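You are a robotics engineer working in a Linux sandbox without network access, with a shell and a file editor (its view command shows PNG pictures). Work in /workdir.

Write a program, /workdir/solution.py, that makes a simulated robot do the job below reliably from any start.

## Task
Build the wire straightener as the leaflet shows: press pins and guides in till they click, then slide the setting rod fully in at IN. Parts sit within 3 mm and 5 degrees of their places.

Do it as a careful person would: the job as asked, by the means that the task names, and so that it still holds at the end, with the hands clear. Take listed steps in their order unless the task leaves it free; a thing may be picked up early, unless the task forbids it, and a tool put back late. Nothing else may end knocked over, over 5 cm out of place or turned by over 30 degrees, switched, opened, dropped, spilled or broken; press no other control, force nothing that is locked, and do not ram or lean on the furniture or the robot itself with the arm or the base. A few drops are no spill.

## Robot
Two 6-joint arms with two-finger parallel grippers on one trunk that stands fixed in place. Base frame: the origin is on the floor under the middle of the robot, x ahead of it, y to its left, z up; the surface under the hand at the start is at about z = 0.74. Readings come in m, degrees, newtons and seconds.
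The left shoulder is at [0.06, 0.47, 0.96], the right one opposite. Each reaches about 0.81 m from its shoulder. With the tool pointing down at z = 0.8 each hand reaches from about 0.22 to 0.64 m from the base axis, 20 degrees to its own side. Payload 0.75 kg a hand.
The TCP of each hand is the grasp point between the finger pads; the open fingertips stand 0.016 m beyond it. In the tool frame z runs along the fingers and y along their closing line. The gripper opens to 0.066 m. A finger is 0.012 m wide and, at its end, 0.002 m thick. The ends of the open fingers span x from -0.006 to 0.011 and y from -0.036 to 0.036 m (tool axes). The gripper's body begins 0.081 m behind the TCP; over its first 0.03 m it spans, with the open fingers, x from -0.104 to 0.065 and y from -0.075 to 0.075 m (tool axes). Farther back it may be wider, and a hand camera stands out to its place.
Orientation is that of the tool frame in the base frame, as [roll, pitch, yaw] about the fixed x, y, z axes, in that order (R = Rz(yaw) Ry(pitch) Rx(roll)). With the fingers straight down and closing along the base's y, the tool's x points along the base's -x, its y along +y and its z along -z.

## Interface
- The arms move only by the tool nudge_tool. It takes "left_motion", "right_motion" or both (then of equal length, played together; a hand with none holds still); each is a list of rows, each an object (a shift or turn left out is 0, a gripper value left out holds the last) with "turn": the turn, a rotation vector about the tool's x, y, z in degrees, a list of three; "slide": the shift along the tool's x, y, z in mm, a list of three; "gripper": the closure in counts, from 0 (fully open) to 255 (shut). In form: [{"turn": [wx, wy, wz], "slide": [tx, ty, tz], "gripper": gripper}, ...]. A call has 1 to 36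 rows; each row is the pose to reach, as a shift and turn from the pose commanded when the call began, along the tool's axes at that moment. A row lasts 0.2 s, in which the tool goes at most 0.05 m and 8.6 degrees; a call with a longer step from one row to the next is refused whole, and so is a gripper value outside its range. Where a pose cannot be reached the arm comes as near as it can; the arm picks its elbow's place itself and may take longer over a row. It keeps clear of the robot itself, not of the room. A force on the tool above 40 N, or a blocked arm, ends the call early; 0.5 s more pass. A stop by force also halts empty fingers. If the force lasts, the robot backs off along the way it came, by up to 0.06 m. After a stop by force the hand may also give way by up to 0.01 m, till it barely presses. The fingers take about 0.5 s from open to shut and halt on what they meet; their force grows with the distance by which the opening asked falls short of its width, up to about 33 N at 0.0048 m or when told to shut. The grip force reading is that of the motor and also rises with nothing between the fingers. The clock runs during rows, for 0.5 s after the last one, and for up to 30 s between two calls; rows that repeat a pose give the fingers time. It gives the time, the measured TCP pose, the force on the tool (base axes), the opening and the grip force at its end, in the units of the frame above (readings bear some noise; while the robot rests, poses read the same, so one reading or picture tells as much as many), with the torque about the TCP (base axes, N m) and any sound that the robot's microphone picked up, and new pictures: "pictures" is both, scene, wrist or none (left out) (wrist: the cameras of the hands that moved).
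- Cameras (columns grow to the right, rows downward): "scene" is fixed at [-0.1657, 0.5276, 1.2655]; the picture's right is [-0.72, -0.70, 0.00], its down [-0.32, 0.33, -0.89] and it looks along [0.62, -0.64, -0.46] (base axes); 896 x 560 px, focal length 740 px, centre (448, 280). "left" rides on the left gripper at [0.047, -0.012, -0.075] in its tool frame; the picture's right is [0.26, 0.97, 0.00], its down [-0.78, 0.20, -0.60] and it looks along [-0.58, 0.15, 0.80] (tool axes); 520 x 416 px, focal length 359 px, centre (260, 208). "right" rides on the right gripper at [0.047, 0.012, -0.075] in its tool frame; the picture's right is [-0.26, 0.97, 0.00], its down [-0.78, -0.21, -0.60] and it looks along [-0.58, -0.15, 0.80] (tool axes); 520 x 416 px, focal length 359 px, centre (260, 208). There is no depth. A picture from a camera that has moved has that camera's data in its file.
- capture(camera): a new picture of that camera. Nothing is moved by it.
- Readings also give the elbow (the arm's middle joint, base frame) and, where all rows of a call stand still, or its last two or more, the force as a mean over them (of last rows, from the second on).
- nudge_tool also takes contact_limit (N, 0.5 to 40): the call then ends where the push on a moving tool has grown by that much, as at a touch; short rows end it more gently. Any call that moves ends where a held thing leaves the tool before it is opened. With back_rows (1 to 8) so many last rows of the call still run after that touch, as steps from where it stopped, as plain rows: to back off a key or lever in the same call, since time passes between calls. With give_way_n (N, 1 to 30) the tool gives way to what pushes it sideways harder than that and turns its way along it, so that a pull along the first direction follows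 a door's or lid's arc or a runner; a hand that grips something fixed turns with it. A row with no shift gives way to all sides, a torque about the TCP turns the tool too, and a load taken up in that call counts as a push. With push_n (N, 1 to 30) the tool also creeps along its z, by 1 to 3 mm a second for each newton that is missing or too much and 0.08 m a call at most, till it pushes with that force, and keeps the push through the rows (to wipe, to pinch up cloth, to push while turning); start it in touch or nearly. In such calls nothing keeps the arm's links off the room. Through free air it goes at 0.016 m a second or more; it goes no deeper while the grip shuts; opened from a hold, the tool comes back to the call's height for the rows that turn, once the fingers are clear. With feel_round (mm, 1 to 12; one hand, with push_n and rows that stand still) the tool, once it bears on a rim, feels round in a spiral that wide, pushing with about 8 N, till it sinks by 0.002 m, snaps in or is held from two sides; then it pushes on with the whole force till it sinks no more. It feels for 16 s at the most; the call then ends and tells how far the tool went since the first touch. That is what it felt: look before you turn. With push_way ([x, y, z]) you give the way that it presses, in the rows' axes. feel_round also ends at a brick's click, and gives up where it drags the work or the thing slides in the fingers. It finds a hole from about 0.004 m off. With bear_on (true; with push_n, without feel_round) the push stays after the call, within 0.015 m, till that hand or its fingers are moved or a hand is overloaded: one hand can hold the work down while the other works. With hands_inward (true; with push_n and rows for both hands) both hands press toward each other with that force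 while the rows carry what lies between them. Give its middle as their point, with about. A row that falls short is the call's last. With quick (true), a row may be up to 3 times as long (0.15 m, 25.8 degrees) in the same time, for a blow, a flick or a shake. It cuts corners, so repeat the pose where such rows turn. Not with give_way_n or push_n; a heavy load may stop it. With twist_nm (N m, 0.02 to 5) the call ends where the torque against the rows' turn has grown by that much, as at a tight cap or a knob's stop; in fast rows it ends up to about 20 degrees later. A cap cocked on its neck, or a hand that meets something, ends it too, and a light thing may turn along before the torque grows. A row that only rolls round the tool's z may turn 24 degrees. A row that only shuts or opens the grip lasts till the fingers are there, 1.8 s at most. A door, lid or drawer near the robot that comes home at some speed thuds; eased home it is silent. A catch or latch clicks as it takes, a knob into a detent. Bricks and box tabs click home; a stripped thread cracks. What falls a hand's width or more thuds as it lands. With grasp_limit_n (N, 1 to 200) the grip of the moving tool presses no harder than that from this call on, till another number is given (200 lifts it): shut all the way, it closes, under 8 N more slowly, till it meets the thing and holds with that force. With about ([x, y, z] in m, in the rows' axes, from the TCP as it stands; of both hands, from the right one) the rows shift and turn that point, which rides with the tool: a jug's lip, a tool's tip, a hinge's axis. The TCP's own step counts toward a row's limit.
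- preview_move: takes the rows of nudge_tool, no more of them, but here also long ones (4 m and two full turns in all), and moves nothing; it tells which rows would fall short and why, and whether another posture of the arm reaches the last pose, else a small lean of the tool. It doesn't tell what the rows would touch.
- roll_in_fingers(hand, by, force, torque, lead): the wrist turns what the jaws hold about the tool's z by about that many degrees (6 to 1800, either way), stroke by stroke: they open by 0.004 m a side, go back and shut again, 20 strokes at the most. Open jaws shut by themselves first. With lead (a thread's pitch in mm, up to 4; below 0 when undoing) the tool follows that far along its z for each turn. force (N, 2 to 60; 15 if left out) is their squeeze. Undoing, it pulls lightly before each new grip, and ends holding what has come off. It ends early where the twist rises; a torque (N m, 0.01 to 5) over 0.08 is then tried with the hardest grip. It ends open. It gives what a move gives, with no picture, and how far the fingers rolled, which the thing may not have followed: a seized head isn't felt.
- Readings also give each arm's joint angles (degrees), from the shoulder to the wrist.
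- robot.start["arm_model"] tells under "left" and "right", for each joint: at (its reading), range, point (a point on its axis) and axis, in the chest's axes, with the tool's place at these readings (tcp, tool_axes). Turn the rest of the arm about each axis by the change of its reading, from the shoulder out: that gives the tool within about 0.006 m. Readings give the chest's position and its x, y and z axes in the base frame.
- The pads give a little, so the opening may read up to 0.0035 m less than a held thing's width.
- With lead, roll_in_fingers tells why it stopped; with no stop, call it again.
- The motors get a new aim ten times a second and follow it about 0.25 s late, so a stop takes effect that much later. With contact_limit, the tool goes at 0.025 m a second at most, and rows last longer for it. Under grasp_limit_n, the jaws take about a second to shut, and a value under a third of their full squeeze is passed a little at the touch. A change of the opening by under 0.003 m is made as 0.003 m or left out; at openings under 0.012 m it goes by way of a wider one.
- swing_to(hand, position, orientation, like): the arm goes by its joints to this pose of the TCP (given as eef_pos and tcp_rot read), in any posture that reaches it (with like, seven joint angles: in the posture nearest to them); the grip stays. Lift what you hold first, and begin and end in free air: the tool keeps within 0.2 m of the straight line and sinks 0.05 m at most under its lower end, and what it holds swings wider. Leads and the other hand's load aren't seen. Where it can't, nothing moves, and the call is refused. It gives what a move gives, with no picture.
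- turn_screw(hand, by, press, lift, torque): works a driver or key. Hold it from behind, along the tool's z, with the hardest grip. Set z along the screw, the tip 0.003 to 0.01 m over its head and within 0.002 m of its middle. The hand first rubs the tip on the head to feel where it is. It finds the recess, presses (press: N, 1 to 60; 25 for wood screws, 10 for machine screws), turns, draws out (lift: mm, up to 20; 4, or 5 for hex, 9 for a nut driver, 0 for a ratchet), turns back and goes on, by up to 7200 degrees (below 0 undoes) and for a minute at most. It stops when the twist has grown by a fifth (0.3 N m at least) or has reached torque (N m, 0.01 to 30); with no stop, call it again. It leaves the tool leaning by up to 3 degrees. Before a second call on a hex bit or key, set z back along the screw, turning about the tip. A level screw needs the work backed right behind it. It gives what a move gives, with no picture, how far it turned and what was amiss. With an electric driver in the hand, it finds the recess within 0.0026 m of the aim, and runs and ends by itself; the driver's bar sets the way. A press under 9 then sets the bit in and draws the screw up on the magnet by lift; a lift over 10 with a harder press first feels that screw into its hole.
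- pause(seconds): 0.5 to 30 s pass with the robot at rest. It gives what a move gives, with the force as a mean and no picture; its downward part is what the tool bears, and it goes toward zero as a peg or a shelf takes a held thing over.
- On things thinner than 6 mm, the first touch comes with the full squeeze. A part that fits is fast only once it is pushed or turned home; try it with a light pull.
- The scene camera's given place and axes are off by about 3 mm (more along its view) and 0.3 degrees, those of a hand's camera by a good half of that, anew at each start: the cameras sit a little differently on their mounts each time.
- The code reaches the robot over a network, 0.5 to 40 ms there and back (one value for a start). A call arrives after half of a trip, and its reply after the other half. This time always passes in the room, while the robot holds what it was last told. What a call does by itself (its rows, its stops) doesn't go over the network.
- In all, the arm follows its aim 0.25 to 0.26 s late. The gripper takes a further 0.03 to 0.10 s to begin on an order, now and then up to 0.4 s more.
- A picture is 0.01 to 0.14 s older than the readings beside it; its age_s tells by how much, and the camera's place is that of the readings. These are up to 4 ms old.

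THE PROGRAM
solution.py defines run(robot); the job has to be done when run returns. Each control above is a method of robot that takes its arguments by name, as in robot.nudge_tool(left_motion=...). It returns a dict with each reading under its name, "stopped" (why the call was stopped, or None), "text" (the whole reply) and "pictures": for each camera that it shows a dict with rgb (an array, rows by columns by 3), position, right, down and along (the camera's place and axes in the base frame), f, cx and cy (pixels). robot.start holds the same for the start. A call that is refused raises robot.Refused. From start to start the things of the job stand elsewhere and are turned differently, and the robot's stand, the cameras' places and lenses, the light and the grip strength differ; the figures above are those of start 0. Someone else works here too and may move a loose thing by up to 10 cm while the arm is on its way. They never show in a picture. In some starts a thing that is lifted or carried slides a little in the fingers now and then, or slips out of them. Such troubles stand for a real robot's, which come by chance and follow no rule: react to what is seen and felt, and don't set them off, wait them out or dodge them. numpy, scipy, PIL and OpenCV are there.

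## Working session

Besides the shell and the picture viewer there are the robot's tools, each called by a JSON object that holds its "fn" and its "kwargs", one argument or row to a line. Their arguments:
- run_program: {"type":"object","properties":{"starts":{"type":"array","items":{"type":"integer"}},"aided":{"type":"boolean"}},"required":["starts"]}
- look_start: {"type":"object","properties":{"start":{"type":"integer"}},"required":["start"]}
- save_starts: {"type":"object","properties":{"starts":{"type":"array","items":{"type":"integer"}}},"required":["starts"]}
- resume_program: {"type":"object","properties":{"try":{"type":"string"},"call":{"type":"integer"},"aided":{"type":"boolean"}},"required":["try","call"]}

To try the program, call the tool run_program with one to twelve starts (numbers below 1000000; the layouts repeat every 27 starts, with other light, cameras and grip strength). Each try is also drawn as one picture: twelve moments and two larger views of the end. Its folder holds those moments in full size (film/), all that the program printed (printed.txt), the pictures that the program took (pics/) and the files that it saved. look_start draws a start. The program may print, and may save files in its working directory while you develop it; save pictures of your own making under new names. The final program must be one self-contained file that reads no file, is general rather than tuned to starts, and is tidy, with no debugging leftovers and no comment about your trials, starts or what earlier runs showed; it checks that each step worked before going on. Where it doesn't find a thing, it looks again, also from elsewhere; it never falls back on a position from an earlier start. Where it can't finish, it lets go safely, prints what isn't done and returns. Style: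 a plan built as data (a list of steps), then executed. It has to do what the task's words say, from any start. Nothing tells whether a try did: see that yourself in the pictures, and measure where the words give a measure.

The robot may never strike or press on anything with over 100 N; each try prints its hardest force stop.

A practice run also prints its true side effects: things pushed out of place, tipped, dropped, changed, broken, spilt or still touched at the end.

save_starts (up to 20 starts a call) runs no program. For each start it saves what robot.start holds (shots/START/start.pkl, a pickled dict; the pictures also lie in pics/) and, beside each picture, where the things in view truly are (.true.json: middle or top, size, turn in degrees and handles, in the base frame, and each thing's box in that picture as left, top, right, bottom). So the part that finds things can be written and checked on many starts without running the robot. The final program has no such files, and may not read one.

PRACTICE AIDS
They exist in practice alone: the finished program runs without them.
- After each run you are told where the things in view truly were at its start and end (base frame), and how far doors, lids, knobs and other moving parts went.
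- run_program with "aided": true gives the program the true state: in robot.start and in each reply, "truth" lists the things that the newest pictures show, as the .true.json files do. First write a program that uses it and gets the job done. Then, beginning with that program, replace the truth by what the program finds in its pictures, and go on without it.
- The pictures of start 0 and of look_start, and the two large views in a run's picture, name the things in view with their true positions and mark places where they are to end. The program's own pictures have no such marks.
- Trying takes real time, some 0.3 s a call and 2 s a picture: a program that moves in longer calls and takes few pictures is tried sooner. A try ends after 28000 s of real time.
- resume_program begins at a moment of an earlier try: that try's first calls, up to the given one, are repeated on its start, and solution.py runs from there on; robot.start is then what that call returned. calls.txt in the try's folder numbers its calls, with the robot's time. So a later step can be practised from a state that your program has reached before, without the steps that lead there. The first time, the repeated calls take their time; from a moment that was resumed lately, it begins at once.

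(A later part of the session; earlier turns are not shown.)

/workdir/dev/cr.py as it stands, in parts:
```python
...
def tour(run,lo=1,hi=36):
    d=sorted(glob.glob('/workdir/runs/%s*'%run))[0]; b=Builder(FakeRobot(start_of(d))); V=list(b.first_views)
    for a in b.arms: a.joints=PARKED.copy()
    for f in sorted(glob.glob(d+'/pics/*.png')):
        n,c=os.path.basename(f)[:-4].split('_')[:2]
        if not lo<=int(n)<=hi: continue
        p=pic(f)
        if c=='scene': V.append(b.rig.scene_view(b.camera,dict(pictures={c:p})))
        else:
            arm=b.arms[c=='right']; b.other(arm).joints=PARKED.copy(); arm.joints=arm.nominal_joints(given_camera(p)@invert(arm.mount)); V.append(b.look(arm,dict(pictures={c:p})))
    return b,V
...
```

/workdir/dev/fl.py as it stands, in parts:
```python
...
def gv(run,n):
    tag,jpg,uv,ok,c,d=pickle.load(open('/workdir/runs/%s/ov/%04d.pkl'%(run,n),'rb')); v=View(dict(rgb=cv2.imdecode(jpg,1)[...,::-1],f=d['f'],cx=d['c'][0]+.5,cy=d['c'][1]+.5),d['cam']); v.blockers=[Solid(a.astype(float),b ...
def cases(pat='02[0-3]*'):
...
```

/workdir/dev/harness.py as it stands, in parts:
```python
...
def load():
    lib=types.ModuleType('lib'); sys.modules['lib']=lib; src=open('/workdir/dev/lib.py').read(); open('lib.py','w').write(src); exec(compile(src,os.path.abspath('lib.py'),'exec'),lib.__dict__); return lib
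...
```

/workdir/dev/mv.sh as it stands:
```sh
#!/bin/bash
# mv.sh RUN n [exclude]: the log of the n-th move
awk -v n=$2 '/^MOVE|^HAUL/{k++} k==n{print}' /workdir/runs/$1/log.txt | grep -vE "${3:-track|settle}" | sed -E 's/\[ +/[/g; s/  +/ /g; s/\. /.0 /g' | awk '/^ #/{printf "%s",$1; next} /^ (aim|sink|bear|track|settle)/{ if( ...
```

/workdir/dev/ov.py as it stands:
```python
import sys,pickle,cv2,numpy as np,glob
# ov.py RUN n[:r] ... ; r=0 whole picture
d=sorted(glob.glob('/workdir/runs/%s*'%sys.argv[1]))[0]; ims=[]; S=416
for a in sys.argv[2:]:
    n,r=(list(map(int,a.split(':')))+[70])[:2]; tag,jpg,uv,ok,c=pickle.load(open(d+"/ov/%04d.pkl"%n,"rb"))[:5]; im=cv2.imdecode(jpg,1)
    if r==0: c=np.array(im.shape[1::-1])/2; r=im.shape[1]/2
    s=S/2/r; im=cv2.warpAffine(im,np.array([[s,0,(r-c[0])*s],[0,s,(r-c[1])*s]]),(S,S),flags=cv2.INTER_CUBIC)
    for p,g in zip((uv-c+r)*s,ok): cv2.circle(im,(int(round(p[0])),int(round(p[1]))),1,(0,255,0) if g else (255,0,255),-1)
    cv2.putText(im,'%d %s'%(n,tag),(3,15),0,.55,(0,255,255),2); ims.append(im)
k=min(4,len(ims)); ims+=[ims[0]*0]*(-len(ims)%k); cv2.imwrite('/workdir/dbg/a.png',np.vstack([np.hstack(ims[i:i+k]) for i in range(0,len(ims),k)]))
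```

```bash
cd /workdir && for n in 29 30 31; do bash dev/mv.sh 027_start1069 $n 'track|settle|aim|sink|search.*None|  bed |drag' 260 | head -75; done; cat src/g_survey.py
```

```text
MOVE guide left [450.1 -18.0 746.3] final worth 10.7 tilt 29 t 1592 
 refit guide [0.8 -0.6 -1.9] 0.70 84 #298
 gripped 17.3 of 17.6 from 33.6 [-0.1 -2.8 0.5] 
 gauge [-2.0 0.5 1.6 -0.2 -0.0 0.5] 0.74 0.74 59 #299
 gauge [2.8 -0.2 -0.1 -0.2 0.1 0.2] 0.81 0.81 61 #300#301
 post across 0.95 shown 1.00 at 180 room 40 of 400 
 gauge [0.1 -0.0 -0.2 -0.1 -0.0 -0.1] 0.81 0.81 61 #302
 cross 0.00 [-18 12 14 17 26 32 30 22 14 12 -13] [-0.8 0.5 1.0 ] 0.81 61 0.60 90 #303#304#305
 ENTRY [-2.0 0.3 -7.2] [-1.3 -0.8 -7.2] [-1.4 -0.8 -7.4] 
 LANDED guide [-0.0 0.0 -1.4] tilt 60 
 gauge [0.4 -0.0 -0.7 -0.2 -0.2 -0.1] 0.84 0.84 61 #306
 cross 0.00 [-16 17 25 29 30 32 33 31 30 27 -8] [0.5 1.1 -0.6] 0.81 61 0.57 75 #307#308#309
 ENTRY [-0.0 -0.3 1.2] [-0.9 -1.8 3.6] [0.0 0.1 1.5] 
 bear 2 [0.1 -0.5 -2.1] [-3.8, 0.2, 7.3] | 5 [0.3 -0.8 -2.4] [-3.9, 1.5, 11.0] | 8 [0.4 -0.7 -2.5] [0.3, -1.2, 12.7]
 SUNK 2.5 of 6.5 
 gauge [-0.5 0.0 0.7 -0.1 -0.2 -0.5] 0.77 0.77 61 #310
 cross 0.00 [-19 12 16 20 31 40 39 30 20 12 -18] [-0.9 0.3 1.9] 0.79 61 0.71 90 #311#312#313
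 ENTRY [-2.8 2.5 -6.4] [-1.4 2.2 -7.2] [-2.1 1.3 -6.5] 
 LANDED guide [0.0 0.1 -2.1] tilt 60 
 gauge [0.8 -0.2 -1.5 -0.0 0.4 -0.1] 0.79 0.79 62 #314
 cross 0.00 [-11 14 13 20 29 36 39 35 25 15 -17] [1.7 1.0 -1.4] 0.79 61 0.64 73 #315#316#317
 ENTRY [0.5 -1.6 1.4] [-1.2 -1.9 4.4] [-0.1 0.2 2.0 ] 
 bear 2 [0.3 -0.6 -4.1] [-0.1, 0.9, 5.3] | 2 [0.6 -0.5 -5.9] [-2.8, 1.8, 6.9] | 2 [0.6 -0.5 -6.1] [-2.9, 1.4, 6.9]
 SUNK 6.1 of 6.5 #318#319
 CHECK guide [1.4 0.3 0.9] 0.72 158 2 #320#321
POINT c1047 t1668 ('guide', 15) done 16 #322
 bear 4 [0.8 -0.5 -1.0 ] [-0.1, -0.6, 12.7]
 [heard: snap] 
 bear 8 [0.5 -0.3 -2.1] [-8.1, 8.1, 17.3]
 PRESSED 1.4 1 
POINT c1064 t1689 done 17 #323
 bear 4 [0.9 -0.4 -1.1] [2.8, -2.2, 14.5] | 8 [0.8 -0.3 -1.2] [-4.6, 4.5, 16.8] | 12 [0.5 -0.1 -1.3] [-8.0, 7.8, 19.9] | 16 [0.6 -0.1 -1.4] [-1.1, 1.2, 23.8] | 20 [0.4 0.0 -1.5] [-8.5, 8.5, 25.1] | 23 [0.6 -0.1 -1.6] [-6.1, 5.2, 29.5] | 26 [0.5 -0.3 -1.9] [-6.
 PRESSED 0.0 0 
POINT c1088 t1714 done 17 #324
 bear 4 [1.9 1.7 -1.0 ] [6.3, 4.7, 12.6] | 8 [1.5 1.5 -1.0 ] [8.1, 6.3, 14.4] | 12 [1.4 1.5 -1.2] [-0.3, -2.6, 18.0] | 16 [1.5 1.6 -1.3] [4.8, 2.6, 23.5] | 20 [1.5 1.6 -1.4] [3.4, 2.4, 27.4] | 23 [1.2 1.4 -1.4] [-2.9, -3.6, 27.8] | 26 [1.3 1.6 -1.6] [1.5, 0.5,
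 PRESSED 0.0 0 
POINT c1116 t1750 done 17 
POINT c1116 t1750 ('rod', 17) done 17 


MOVE rod left [392.5 80.8 769.8] final worth 19.0 tilt 14 t 1750 
 refit rod [0.2 0.7 -0.0 ] 0.77 112 #325
 gripped 11.4 of 13.0 from 33.0 [1.1 0.5 0.2] 
 gauge [-0.9 -0.0 1.3 0.1 0.9 0.6] 0.76 0.76 36 #326
 gauge [-0.1 0.1 0.2 -0.1 1.0 -0.3] 0.62 0.62 37 #327
 post across 2.72 shown 1.00 at 290 room 45 of 90 #328
 post across 1.64 shown 1.00 at 290 room 35 of 92 #329
 gauge [-0.2 -0.5 -3.0 0.2 -0.5 0.9] 0.66 0.66 87 #330#331
 ROD [213.4 15.5 1.6] tip [-35.5 -4.8 14.8] handle [-213.4 0.3 17.0 ] bed [525.0 -8.1] -68.31 [-0.8, -0.4, 2.2] #332
 gauge [-0.4 -0.4 -3.0 -0.1 1.9 -0.4] 0.76 0.76 94 #333#334
 ROD [202.6 6.5 2.3] tip [-24.7 0.1 -5.5] handle [-202.6 -1.6 2.1] bed [523.3 -7.0 ] -68.51 [-3.8, 1.8, 3.2] #335
 gauge [0.2 -0.8 -1.4 -0.0 0.6 -0.1] 0.78 0.78 97 #336#337
 ROD [191.7 1.1 0.5] tip [-13.7 0.3 -0.9] handle [-191.7 -0.4 0.6] bed [523.7 -6.9] -68.61 [-4.4, 2.1, 2.5] #338
 gauge [-3.7 0.1 -0.7 -0.1 0.7 -0.2] 0.81 0.81 103 #339#340
 ROD [181.3 2.6 0.9] tip [-3.3 2.5 0.6] handle [-181.3 0.2 2.5] bed [523.7 -7.1] -68.67 [-5.1, 2.2, 2.9] 
 [heard: pop] #341
 gauge [0.9 -1.6 -1.8 -0.2 0.6 -0.7] 0.83 0.83 99 #342#343
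 ROD [167.4 0.3 0.9] tip [10.6 -0.2 0.0 ] handle [-167.4 -1.7 2.6] bed [523.7 -7.3] -68.69 [-5.0, 2.6, 2.5] #344#345
 ROD [167.4 0.3 0.9] tip [10.6 -0.2 0.0 ] handle [-167.4 -1.8 2.6] bed [523.8 -7.3] -68.71 [-5.0, 2.6, 2.5] 
 [heard: snap] #346#347
 ROD [135.6 3.5 0.8] tip [42.4 0.1 3.7] handle [-135.6 2.5 2.4] bed [523.5 -7.0 ] -68.67 [-8.8, 7.1, 12.8] #348#349
 ROD [112.3 2.7 0.9] tip [65.6 2.6 -0.8] handle [-112.3 2.9 2.1] bed [523.3 -7.7] -68.74 [-17.6, 16.6, 23.6] #350#351
 ROD [79.1 2.9 0.4] tip [98.9 0.0 3.6] handle [-79.1 -0.4 2.2] bed [523.2 -7.4] -68.71 [-12.7, 10.7, 17.7] #352#353
 ROD [51.2 1.7 1.2] tip [126.8 2.0 0.8] handle [-51.2 -1.8 2.1] bed [524.8 -7.8] -69.76 [-18.6, 18.8, 19.4] #354#355
 ROD [44.3 2.2 0.8] tip [133.6 0.5 1.1] handle [-44.3 -1.9 2.1] bed [525.1 -8.0 ] -70.27 [-18.8, 17.9, 18.1] #356#357
 CHECK rod [49.2 0.6 0.8] 0.44 175 2 #358#359
SETBACK Missing [473.0 134.8 769.2] 
 refind bed [3.0 0.1 0.5 0.3 -0.0 0.0 ] 0.56 1851 #360#361#362
 CHECK rod [41.3 2.4 2.4] 0.39 170 3 #363#364#365
 ASTRAY [45.5 1.1 4.9] 0.64 168 #366#367#368
REVIEW missing [0, 0, 0, 0, 0] bed [525.0 -8.2 762.0 ] -70.37 
POINT c1178 t1854 ('rod', 17) done 17 #369
 PUSH 4.4 1.7 of 45.5 5.61 
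 PUSH 8.7 5.2 of 45.5 4.28 
 PUSH 13.1 6.7 of 45.5 9.13 #370#371
 CHECK rod [45.4 2.1 2.1] 0.46 90 2 #372#373
SETBACK Missing [476.5 129.5 769.6] 
 refind bed [0.4 0.1 0.7 0.2 0.1 0.5] 0.53 1852 #374#375#376
 CHECK rod [29.7 2.2 2.9] 0.41 174 3 #377#378#379
 ASTRAY [36.0 2.5 3.5] 0.60 149 #380#381#382
REVIEW missing [0, 0, 0, 0, 0] bed [524.8 -8.0 762.0 ] -70.19 
POINT c1210 t1913 ('rod', 17) done 17 #383
 PUSH 4.4 -0.7 of 36.0 8.61 
 PUSH 8.8 1.3 of 36.0 10.76 #384#385
 CHECK rod [40.8 2.0 2.1] 0.45 89 2 #386#387
SETBACK Missing [478.0 125.7 769.5] 
 refind bed [0.9 0.7 0.8 0.2 0.1 0.8] 0.55 1861 #388#389#390
 CHECK rod [39.2 2.7 2.6] 0.41 173 3 #391#392#393
 ASTRAY [42.3 1.2 4.7] 0.64 169 #394#395#396
REVIEW missing [0, 0, 0, 0, 0] bed [524.9 -8.0 762.0 ] -70.19 
POINT c1240 t1972 ('rod', 17) done 17 #397
 PUSH 4.7 2.1 of 42.3 3.85 
 PUSH 9.4 4.4 of 42.3 3.84 
 [heard: pop] 
 PUSH 14.1 8.0 of 42.3 10.24 
 [heard: snap] #398#399
 CHECK rod [23.5 1.5 1.7] 0.45 97 2 #400#401
SETBACK Missing [483.3 109.1 769.9] 
 refind bed [0.7 0.4 0.4 0.2 0.1 0.6] 0.55 1865 #402#403#404
 CHECK rod [20.9 1.5 1.2] 0.45 164 3 #405#406#407
 ASTRAY [25.7 0.6 4.5] 0.50 181 #408#409#410
 search [475.3 131.1 766.0 ] 0.77 rod 0.53 300 
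REVIEW missing [0, 0, 0, 0, 0] bed [524.9 -7.9 762.0 ] -70.27 
POINT c1272 t2032 ('rod', 17) done 17 


MOVE rod left [476.6 126.9 762.5] [520.7 153.5 762.5] worth 11.5 tilt 0 t 2032 
 refit rod [-0.7 -0.2 1.2] 0.62 57 #411
 gripped 11.5 of 13.0 from 29.0 [1.4 -1.2 -1.1] 
 [heard: pop] 
 gauge [0.5 -0.1 0.1 0.0 0.9 -0.0 ] 0.70 0.70 44 #412
 [STOPPED stopped in row 18 (left hand): the held thing left the tool; the commanded pose is now the measured one] 
SETBACK Setback stopped in row 18 (left hand): the held thing left the tool; the commanded pose is now the measured one 
GAVE UP 
END cpu 232 sim 2051 calls 1282 rss 430 



# ------------------------------------------------------------------ ways and viewpoints

PARKED = np.array([8.0, -8.0, 108.0, 0.0, 80.0, 0.0])


def parked(arm):
    return abs(arm.joints - PARKED).max() < 5.0


def raised(arm, q, lift, aside=0.0):
    """The posture with the tool higher and a little nearer to the shoulder."""
    pose = arm.tool(q)
    inward = unit((arm.shoulder - place_of(pose)) * [1, 1, 0])
    higher = arm.joints_for(moved(pose, lift * (UP + 0.3 * inward + aside * np.cross(UP, inward))))
    higher[4] = min(higher[4], max(q[4], 95.0))   # bent further, the hand may meet the forearm
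    return higher


def level_ways(arm, goal):
    """Lists of postures that take the tool to the goal along a straight line, the lowest first."""
    shares = np.linspace(0, 1, 7)
    poses = arm.tool(resampled([arm.joints, goal], shares))
    line = resampled(place_of(poses[[0, -1]]), shares)
    for lift in (0.0, 12.0, 25.0, 40.0, 60.0):
        line[:, Z] = place_of(poses[[0, -1]])[:, Z].max() + lift
        yield [*arm.joints_for(moved(poses, line - place_of(poses))), goal], 9.0


def ways(arm, goal):
    """Lists of postures that end at the goal, the straightest first, each with the room it should have."""
    ends = arm.joints, goal
    yield [goal], 14.0
    for lift in (25, 60, 100, 150):
        first, last = (raised(arm, q, lift) for q in ends)
        yield [first, last, goal], 14.0
        yield [first, raised(arm, sum(ends) / 2, 1.5 * lift + 30), last, goal], 14.0
    for lift, aside, other_side in product((60, 25, 120), (0.0, -0.4, 0.4), (0.0, -0.4, 0.4)):
        first, last = raised(arm, arm.joints, lift, aside), raised(arm, goal, lift, other_side)
        high = [np.append(raised(arm, q, 150.0)[:3], [q[3], min(q[4], 70.0), q[5]]) for q in ends]
        yield [first, *high, last, goal], 8.0
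        yield [first, PARKED, last, goal], 8.0


def route(arm, goal, obstacles, load=None):
    """Postures that lead to the goal through free air, or None; a load is kept low."""
    def gaps(postures):
        poses = arm.tool(postures)
        gap = arm.gaps(poses, arm.opening, obstacles)
        return gap if load is None else np.minimum(gap, load.gaps(poses, obstacles))

    ends = gaps(np.array([arm.joints, goal]))
    for path, room in chain(level_ways(arm, goal) if load else (), ways(arm, goal)):
        way = densely(np.vstack([arm.joints, path]))
        fine = arm.can_take(way, -5.0)
        if (arm.leeway(np.array(path))[:-1] > -4).all() and fine[fine.argmax():].all():
            travelled = np.concatenate([[0], np.cumsum(strides(arm.tool(way)))]) * ROW_SHIFT
            near_ends = ends[:, None] - 14.0 / room + room / 100 * np.array([travelled, travelled[-1] - travelled])
            if (gaps(way) >= np.minimum(room, near_ends.min(0))).all():
    return None


def viewpoints(arm, target, distance, obstacles, elevations=(45, 60, 75)):
    """Postures from which the hand's camera looks at a point."""
    azimuth, elevation, roll = combinations(np.arange(0, 360, 20), elevations, np.arange(0, 360, 20))
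    cameras = shift(*target) @ turn(Z, azimuth) @ turn(Y, 90 + elevation) @ turn(Z, roll) @ shift(z=-distance)
    tools = cameras @ invert(arm.lens())
    q = arm.joints_for(tools)
    fine = arm.can_take(q, 4.0)
    fine[fine] = arm.gaps(tools[fine], OPEN, obstacles) > 12.0
    return q[fine]
```

```bash
cd /workdir && python dev/ov.py 027_start1069 337:130 339:130 340:130 341:0 343:130 345:130 347:130 349:130 353:130 366:110 367:110 368:110
```

```text
(no output)
```

View /workdir/dbg/a.png

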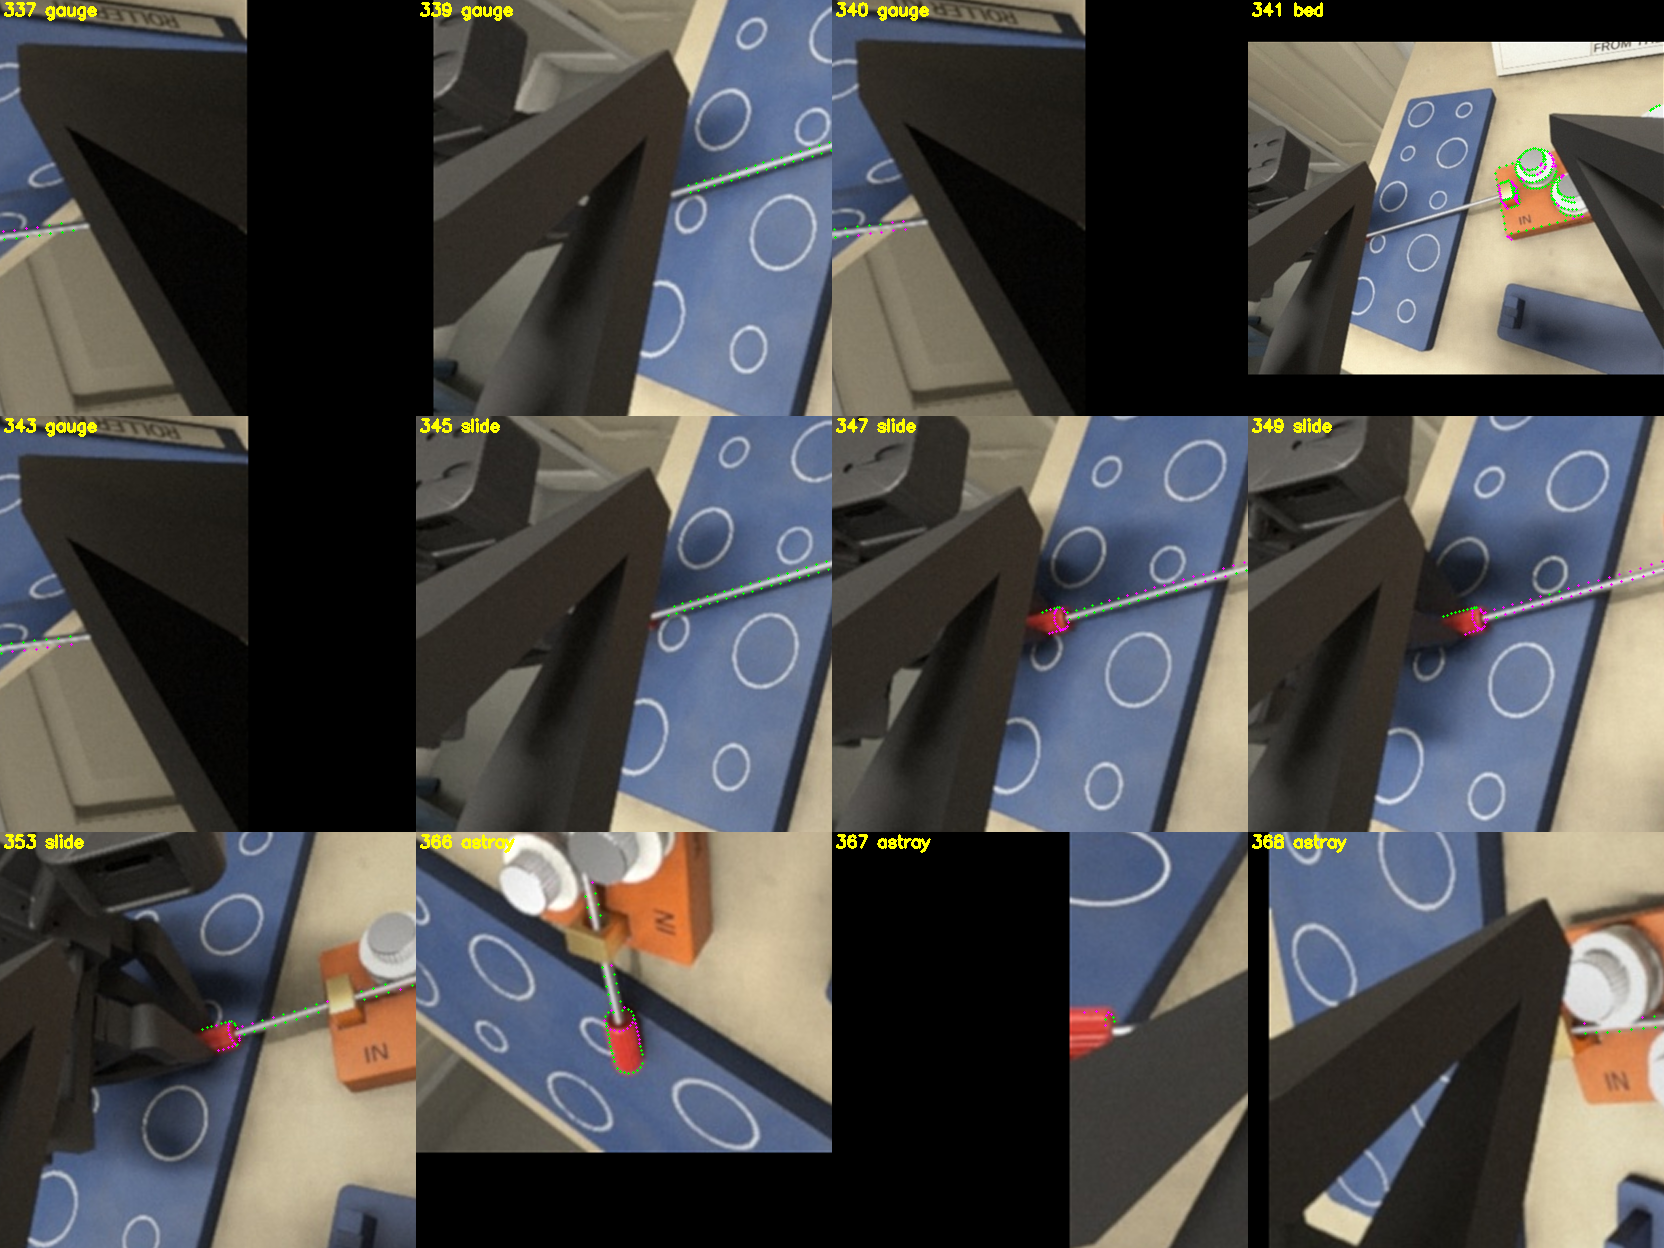

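```bash
cd /workdir && cat > dev/raw.py <<'E'
import sys,pickle,cv2,numpy as np,glob
# raw.py RUN n[:r[:dx:dy]] ... no overlay
d=sorted(glob.glob('/workdir/runs/%s*'%sys.argv[1]))[0]; ims=[]; S=520
for a in sys.argv[2:]:
    n,r,dx,dy=(list(map(int,a.split(':')))+[120,0,0][len(a.split(':'))-1:])[:4]; tag,jpg,uv,ok,c=pickle.load(open(d+"/ov/%04d.pkl"%n,"rb"))[:5]; im=cv2.imdecode(jpg,1); c=c+[dx,dy]
    s=S/2/r; im=cv2.warpAffine(im,np.array([[s,0,(r-c[0])*s],[0,s,(r-c[1])*s]]),(S,S),flags=cv2.INTER_CUBIC)
    cv2.putText(im,'%d %s'%(n,tag),(3,15),0,.55,(0,255,255),2); ims.append(im)
k=min(3,len(ims)); ims+=[ims[0]*0]*(-len(ims)%k); cv2.imwrite('/workdir/dbg/a.png',np.vstack([np.hstack(ims[i:i+k]) for i in range(0,len(ims),k)]))
E
python dev/raw.py 027_start1069 360:160 361:160 362:160 338:70:-60:10 341:70:-60:10 346:70:-60:10; bash dev/mv.sh 027_start1069 30 'xxx' 400 | grep -E "track|settle|ROD|heard" | head -24
```

```text
 track [-0.1 -1.0 1.1] [-0.1 -0.1 -0.0 0.2 0.0 -0.2] [-0.6, 0.0, 2.3] | [1.9 -0.5 1.7] [-0.0 -0.1 -0.3 0.0 0.4 0.2] [-4.1, 3.9, 1.9] | [1.1 0.5 0.2] [0.1 -0.1 -0.3 0.1 0.3 0.0 ] [-3.8, 4.4, 2.2]
 settle [1.1 0.5 0.2]
 ROD [213.4 15.5 1.6] tip [-35.5 -4.8 14.8] handle [-213.4 0.3 17.0 ] bed [525.0 -8.1] -68.31 [-0.8, -0.4, 2.2] 
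 track [0.3 -1.3 0.7] [-0.2 -0.0 -0.0 0.3 -0.0 -0.3] [-3.8, 1.8, 3.2]
 ROD [202.6 6.5 2.3] tip [-24.7 0.1 -5.5] handle [-202.6 -1.6 2.1] bed [523.3 -7.0 ] -68.51 [-3.8, 1.8, 3.2] 
 track [-0.7 1.3 0.8] [-0.2 -0.1 0.0 0.3 0.3 -0.2] [-4.4, 2.1, 2.5]
 ROD [191.7 1.1 0.5] tip [-13.7 0.3 -0.9] handle [-191.7 -0.4 0.6] bed [523.7 -6.9] -68.61 [-4.4, 2.1, 2.5] 
 track [0.4 0.3 -1.1] [-0.1 0.0 -0.2 0.3 0.4 -0.4] [-5.1, 2.2, 2.9]
 ROD [181.3 2.6 0.9] tip [-3.3 2.5 0.6] handle [-181.3 0.2 2.5] bed [523.7 -7.1] -68.67 [-5.1, 2.2, 2.9] 
 settle [-2.8 2.5 0.1] | [-2.5 -0.6 -1.2] | [-1.3 -0.1 -0.5] | [-0.1 -0.6 -0.1]
 track [0.2 2.1 -2.5] [0.1 0.2 -0.1 0.2 0.1 0.1] [-4.8, 3.5, 1.7] | [1.5 0.3 -0.5] [0.3 0.2 -0.2 -0.2 0.0 0.7] [-6.2, 4.0, 4.1]
 [heard: pop] 
 track [-2.3 -0.0 -0.7] [0.1 0.3 0.1 0.3 -0.1 0.2] [-5.0, 2.6, 2.5]
 ROD [167.4 0.3 0.9] tip [10.6 -0.2 0.0 ] handle [-167.4 -1.7 2.6] bed [523.7 -7.3] -68.69 [-5.0, 2.6, 2.5] 
 ROD [167.4 0.3 0.9] tip [10.6 -0.2 0.0 ] handle [-167.4 -1.8 2.6] bed [523.8 -7.3] -68.71 [-5.0, 2.6, 2.5] 
 [heard: snap] 
 track [-1.1 1.2 -2.1] [0.2 0.4 0.1 0.2 -0.3 0.5] [-9.5, 6.2, 13.0] | [-0.1 2.3 -2.4] [0.4 0.5 0.1 -0.0 -0.2 1.2] [-8.8, 7.1, 12.8]
 ROD [135.6 3.5 0.8] tip [42.4 0.1 3.7] handle [-135.6 2.5 2.4] bed [523.5 -7.0 ] -68.67 [-8.8, 7.1, 12.8] 
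 track [-0.6 2.3 -2.1] [0.5 0.5 0.2 0.1 -0.2 1.5] [-9.6, 8.0, 16.3] | [7.5 2.6 -4.2] [1.0 0.5 -0.1 0.5 -0.8 1.8] [-17.6, 16.6, 23.6]
 ROD [112.3 2.7 0.9] tip [65.6 2.6 -0.8] handle [-112.3 2.9 2.1] bed [523.3 -7.7] -68.74 [-17.6, 16.6, 23.6] 
 track [-6.5 -2.2 -0.7] [0.6 0.5 0.1 0.5 -0.6 0.9] [-7.3, 6.2, 11.4] | [-1.5 -0.5 -1.8] [0.6 0.5 -0.0 0.3 -0.4 0.9] [-12.7, 10.7, 17.7]
 ROD [79.1 2.9 0.4] tip [98.9 0.0 3.6] handle [-79.1 -0.4 2.2] bed [523.2 -7.4] -68.71 [-12.7, 10.7, 17.7] 
 track [4.6 0.5 -3.5] [0.8 0.5 -0.4 0.3 -0.8 0.9] [-19.6, 17.9, 23.1] | [2.6 2.2 -2.9] [1.0 0.5 -0.3 0.4 -0.8 1.0 ] [-18.6, 18.8, 19.4]
 ROD [51.2 1.7 1.2] tip [126.8 2.0 0.8] handle [-51.2 -1.8 2.1] bed [524.8 -7.8] -69.76 [-18.6, 18.8, 19.4] 
```

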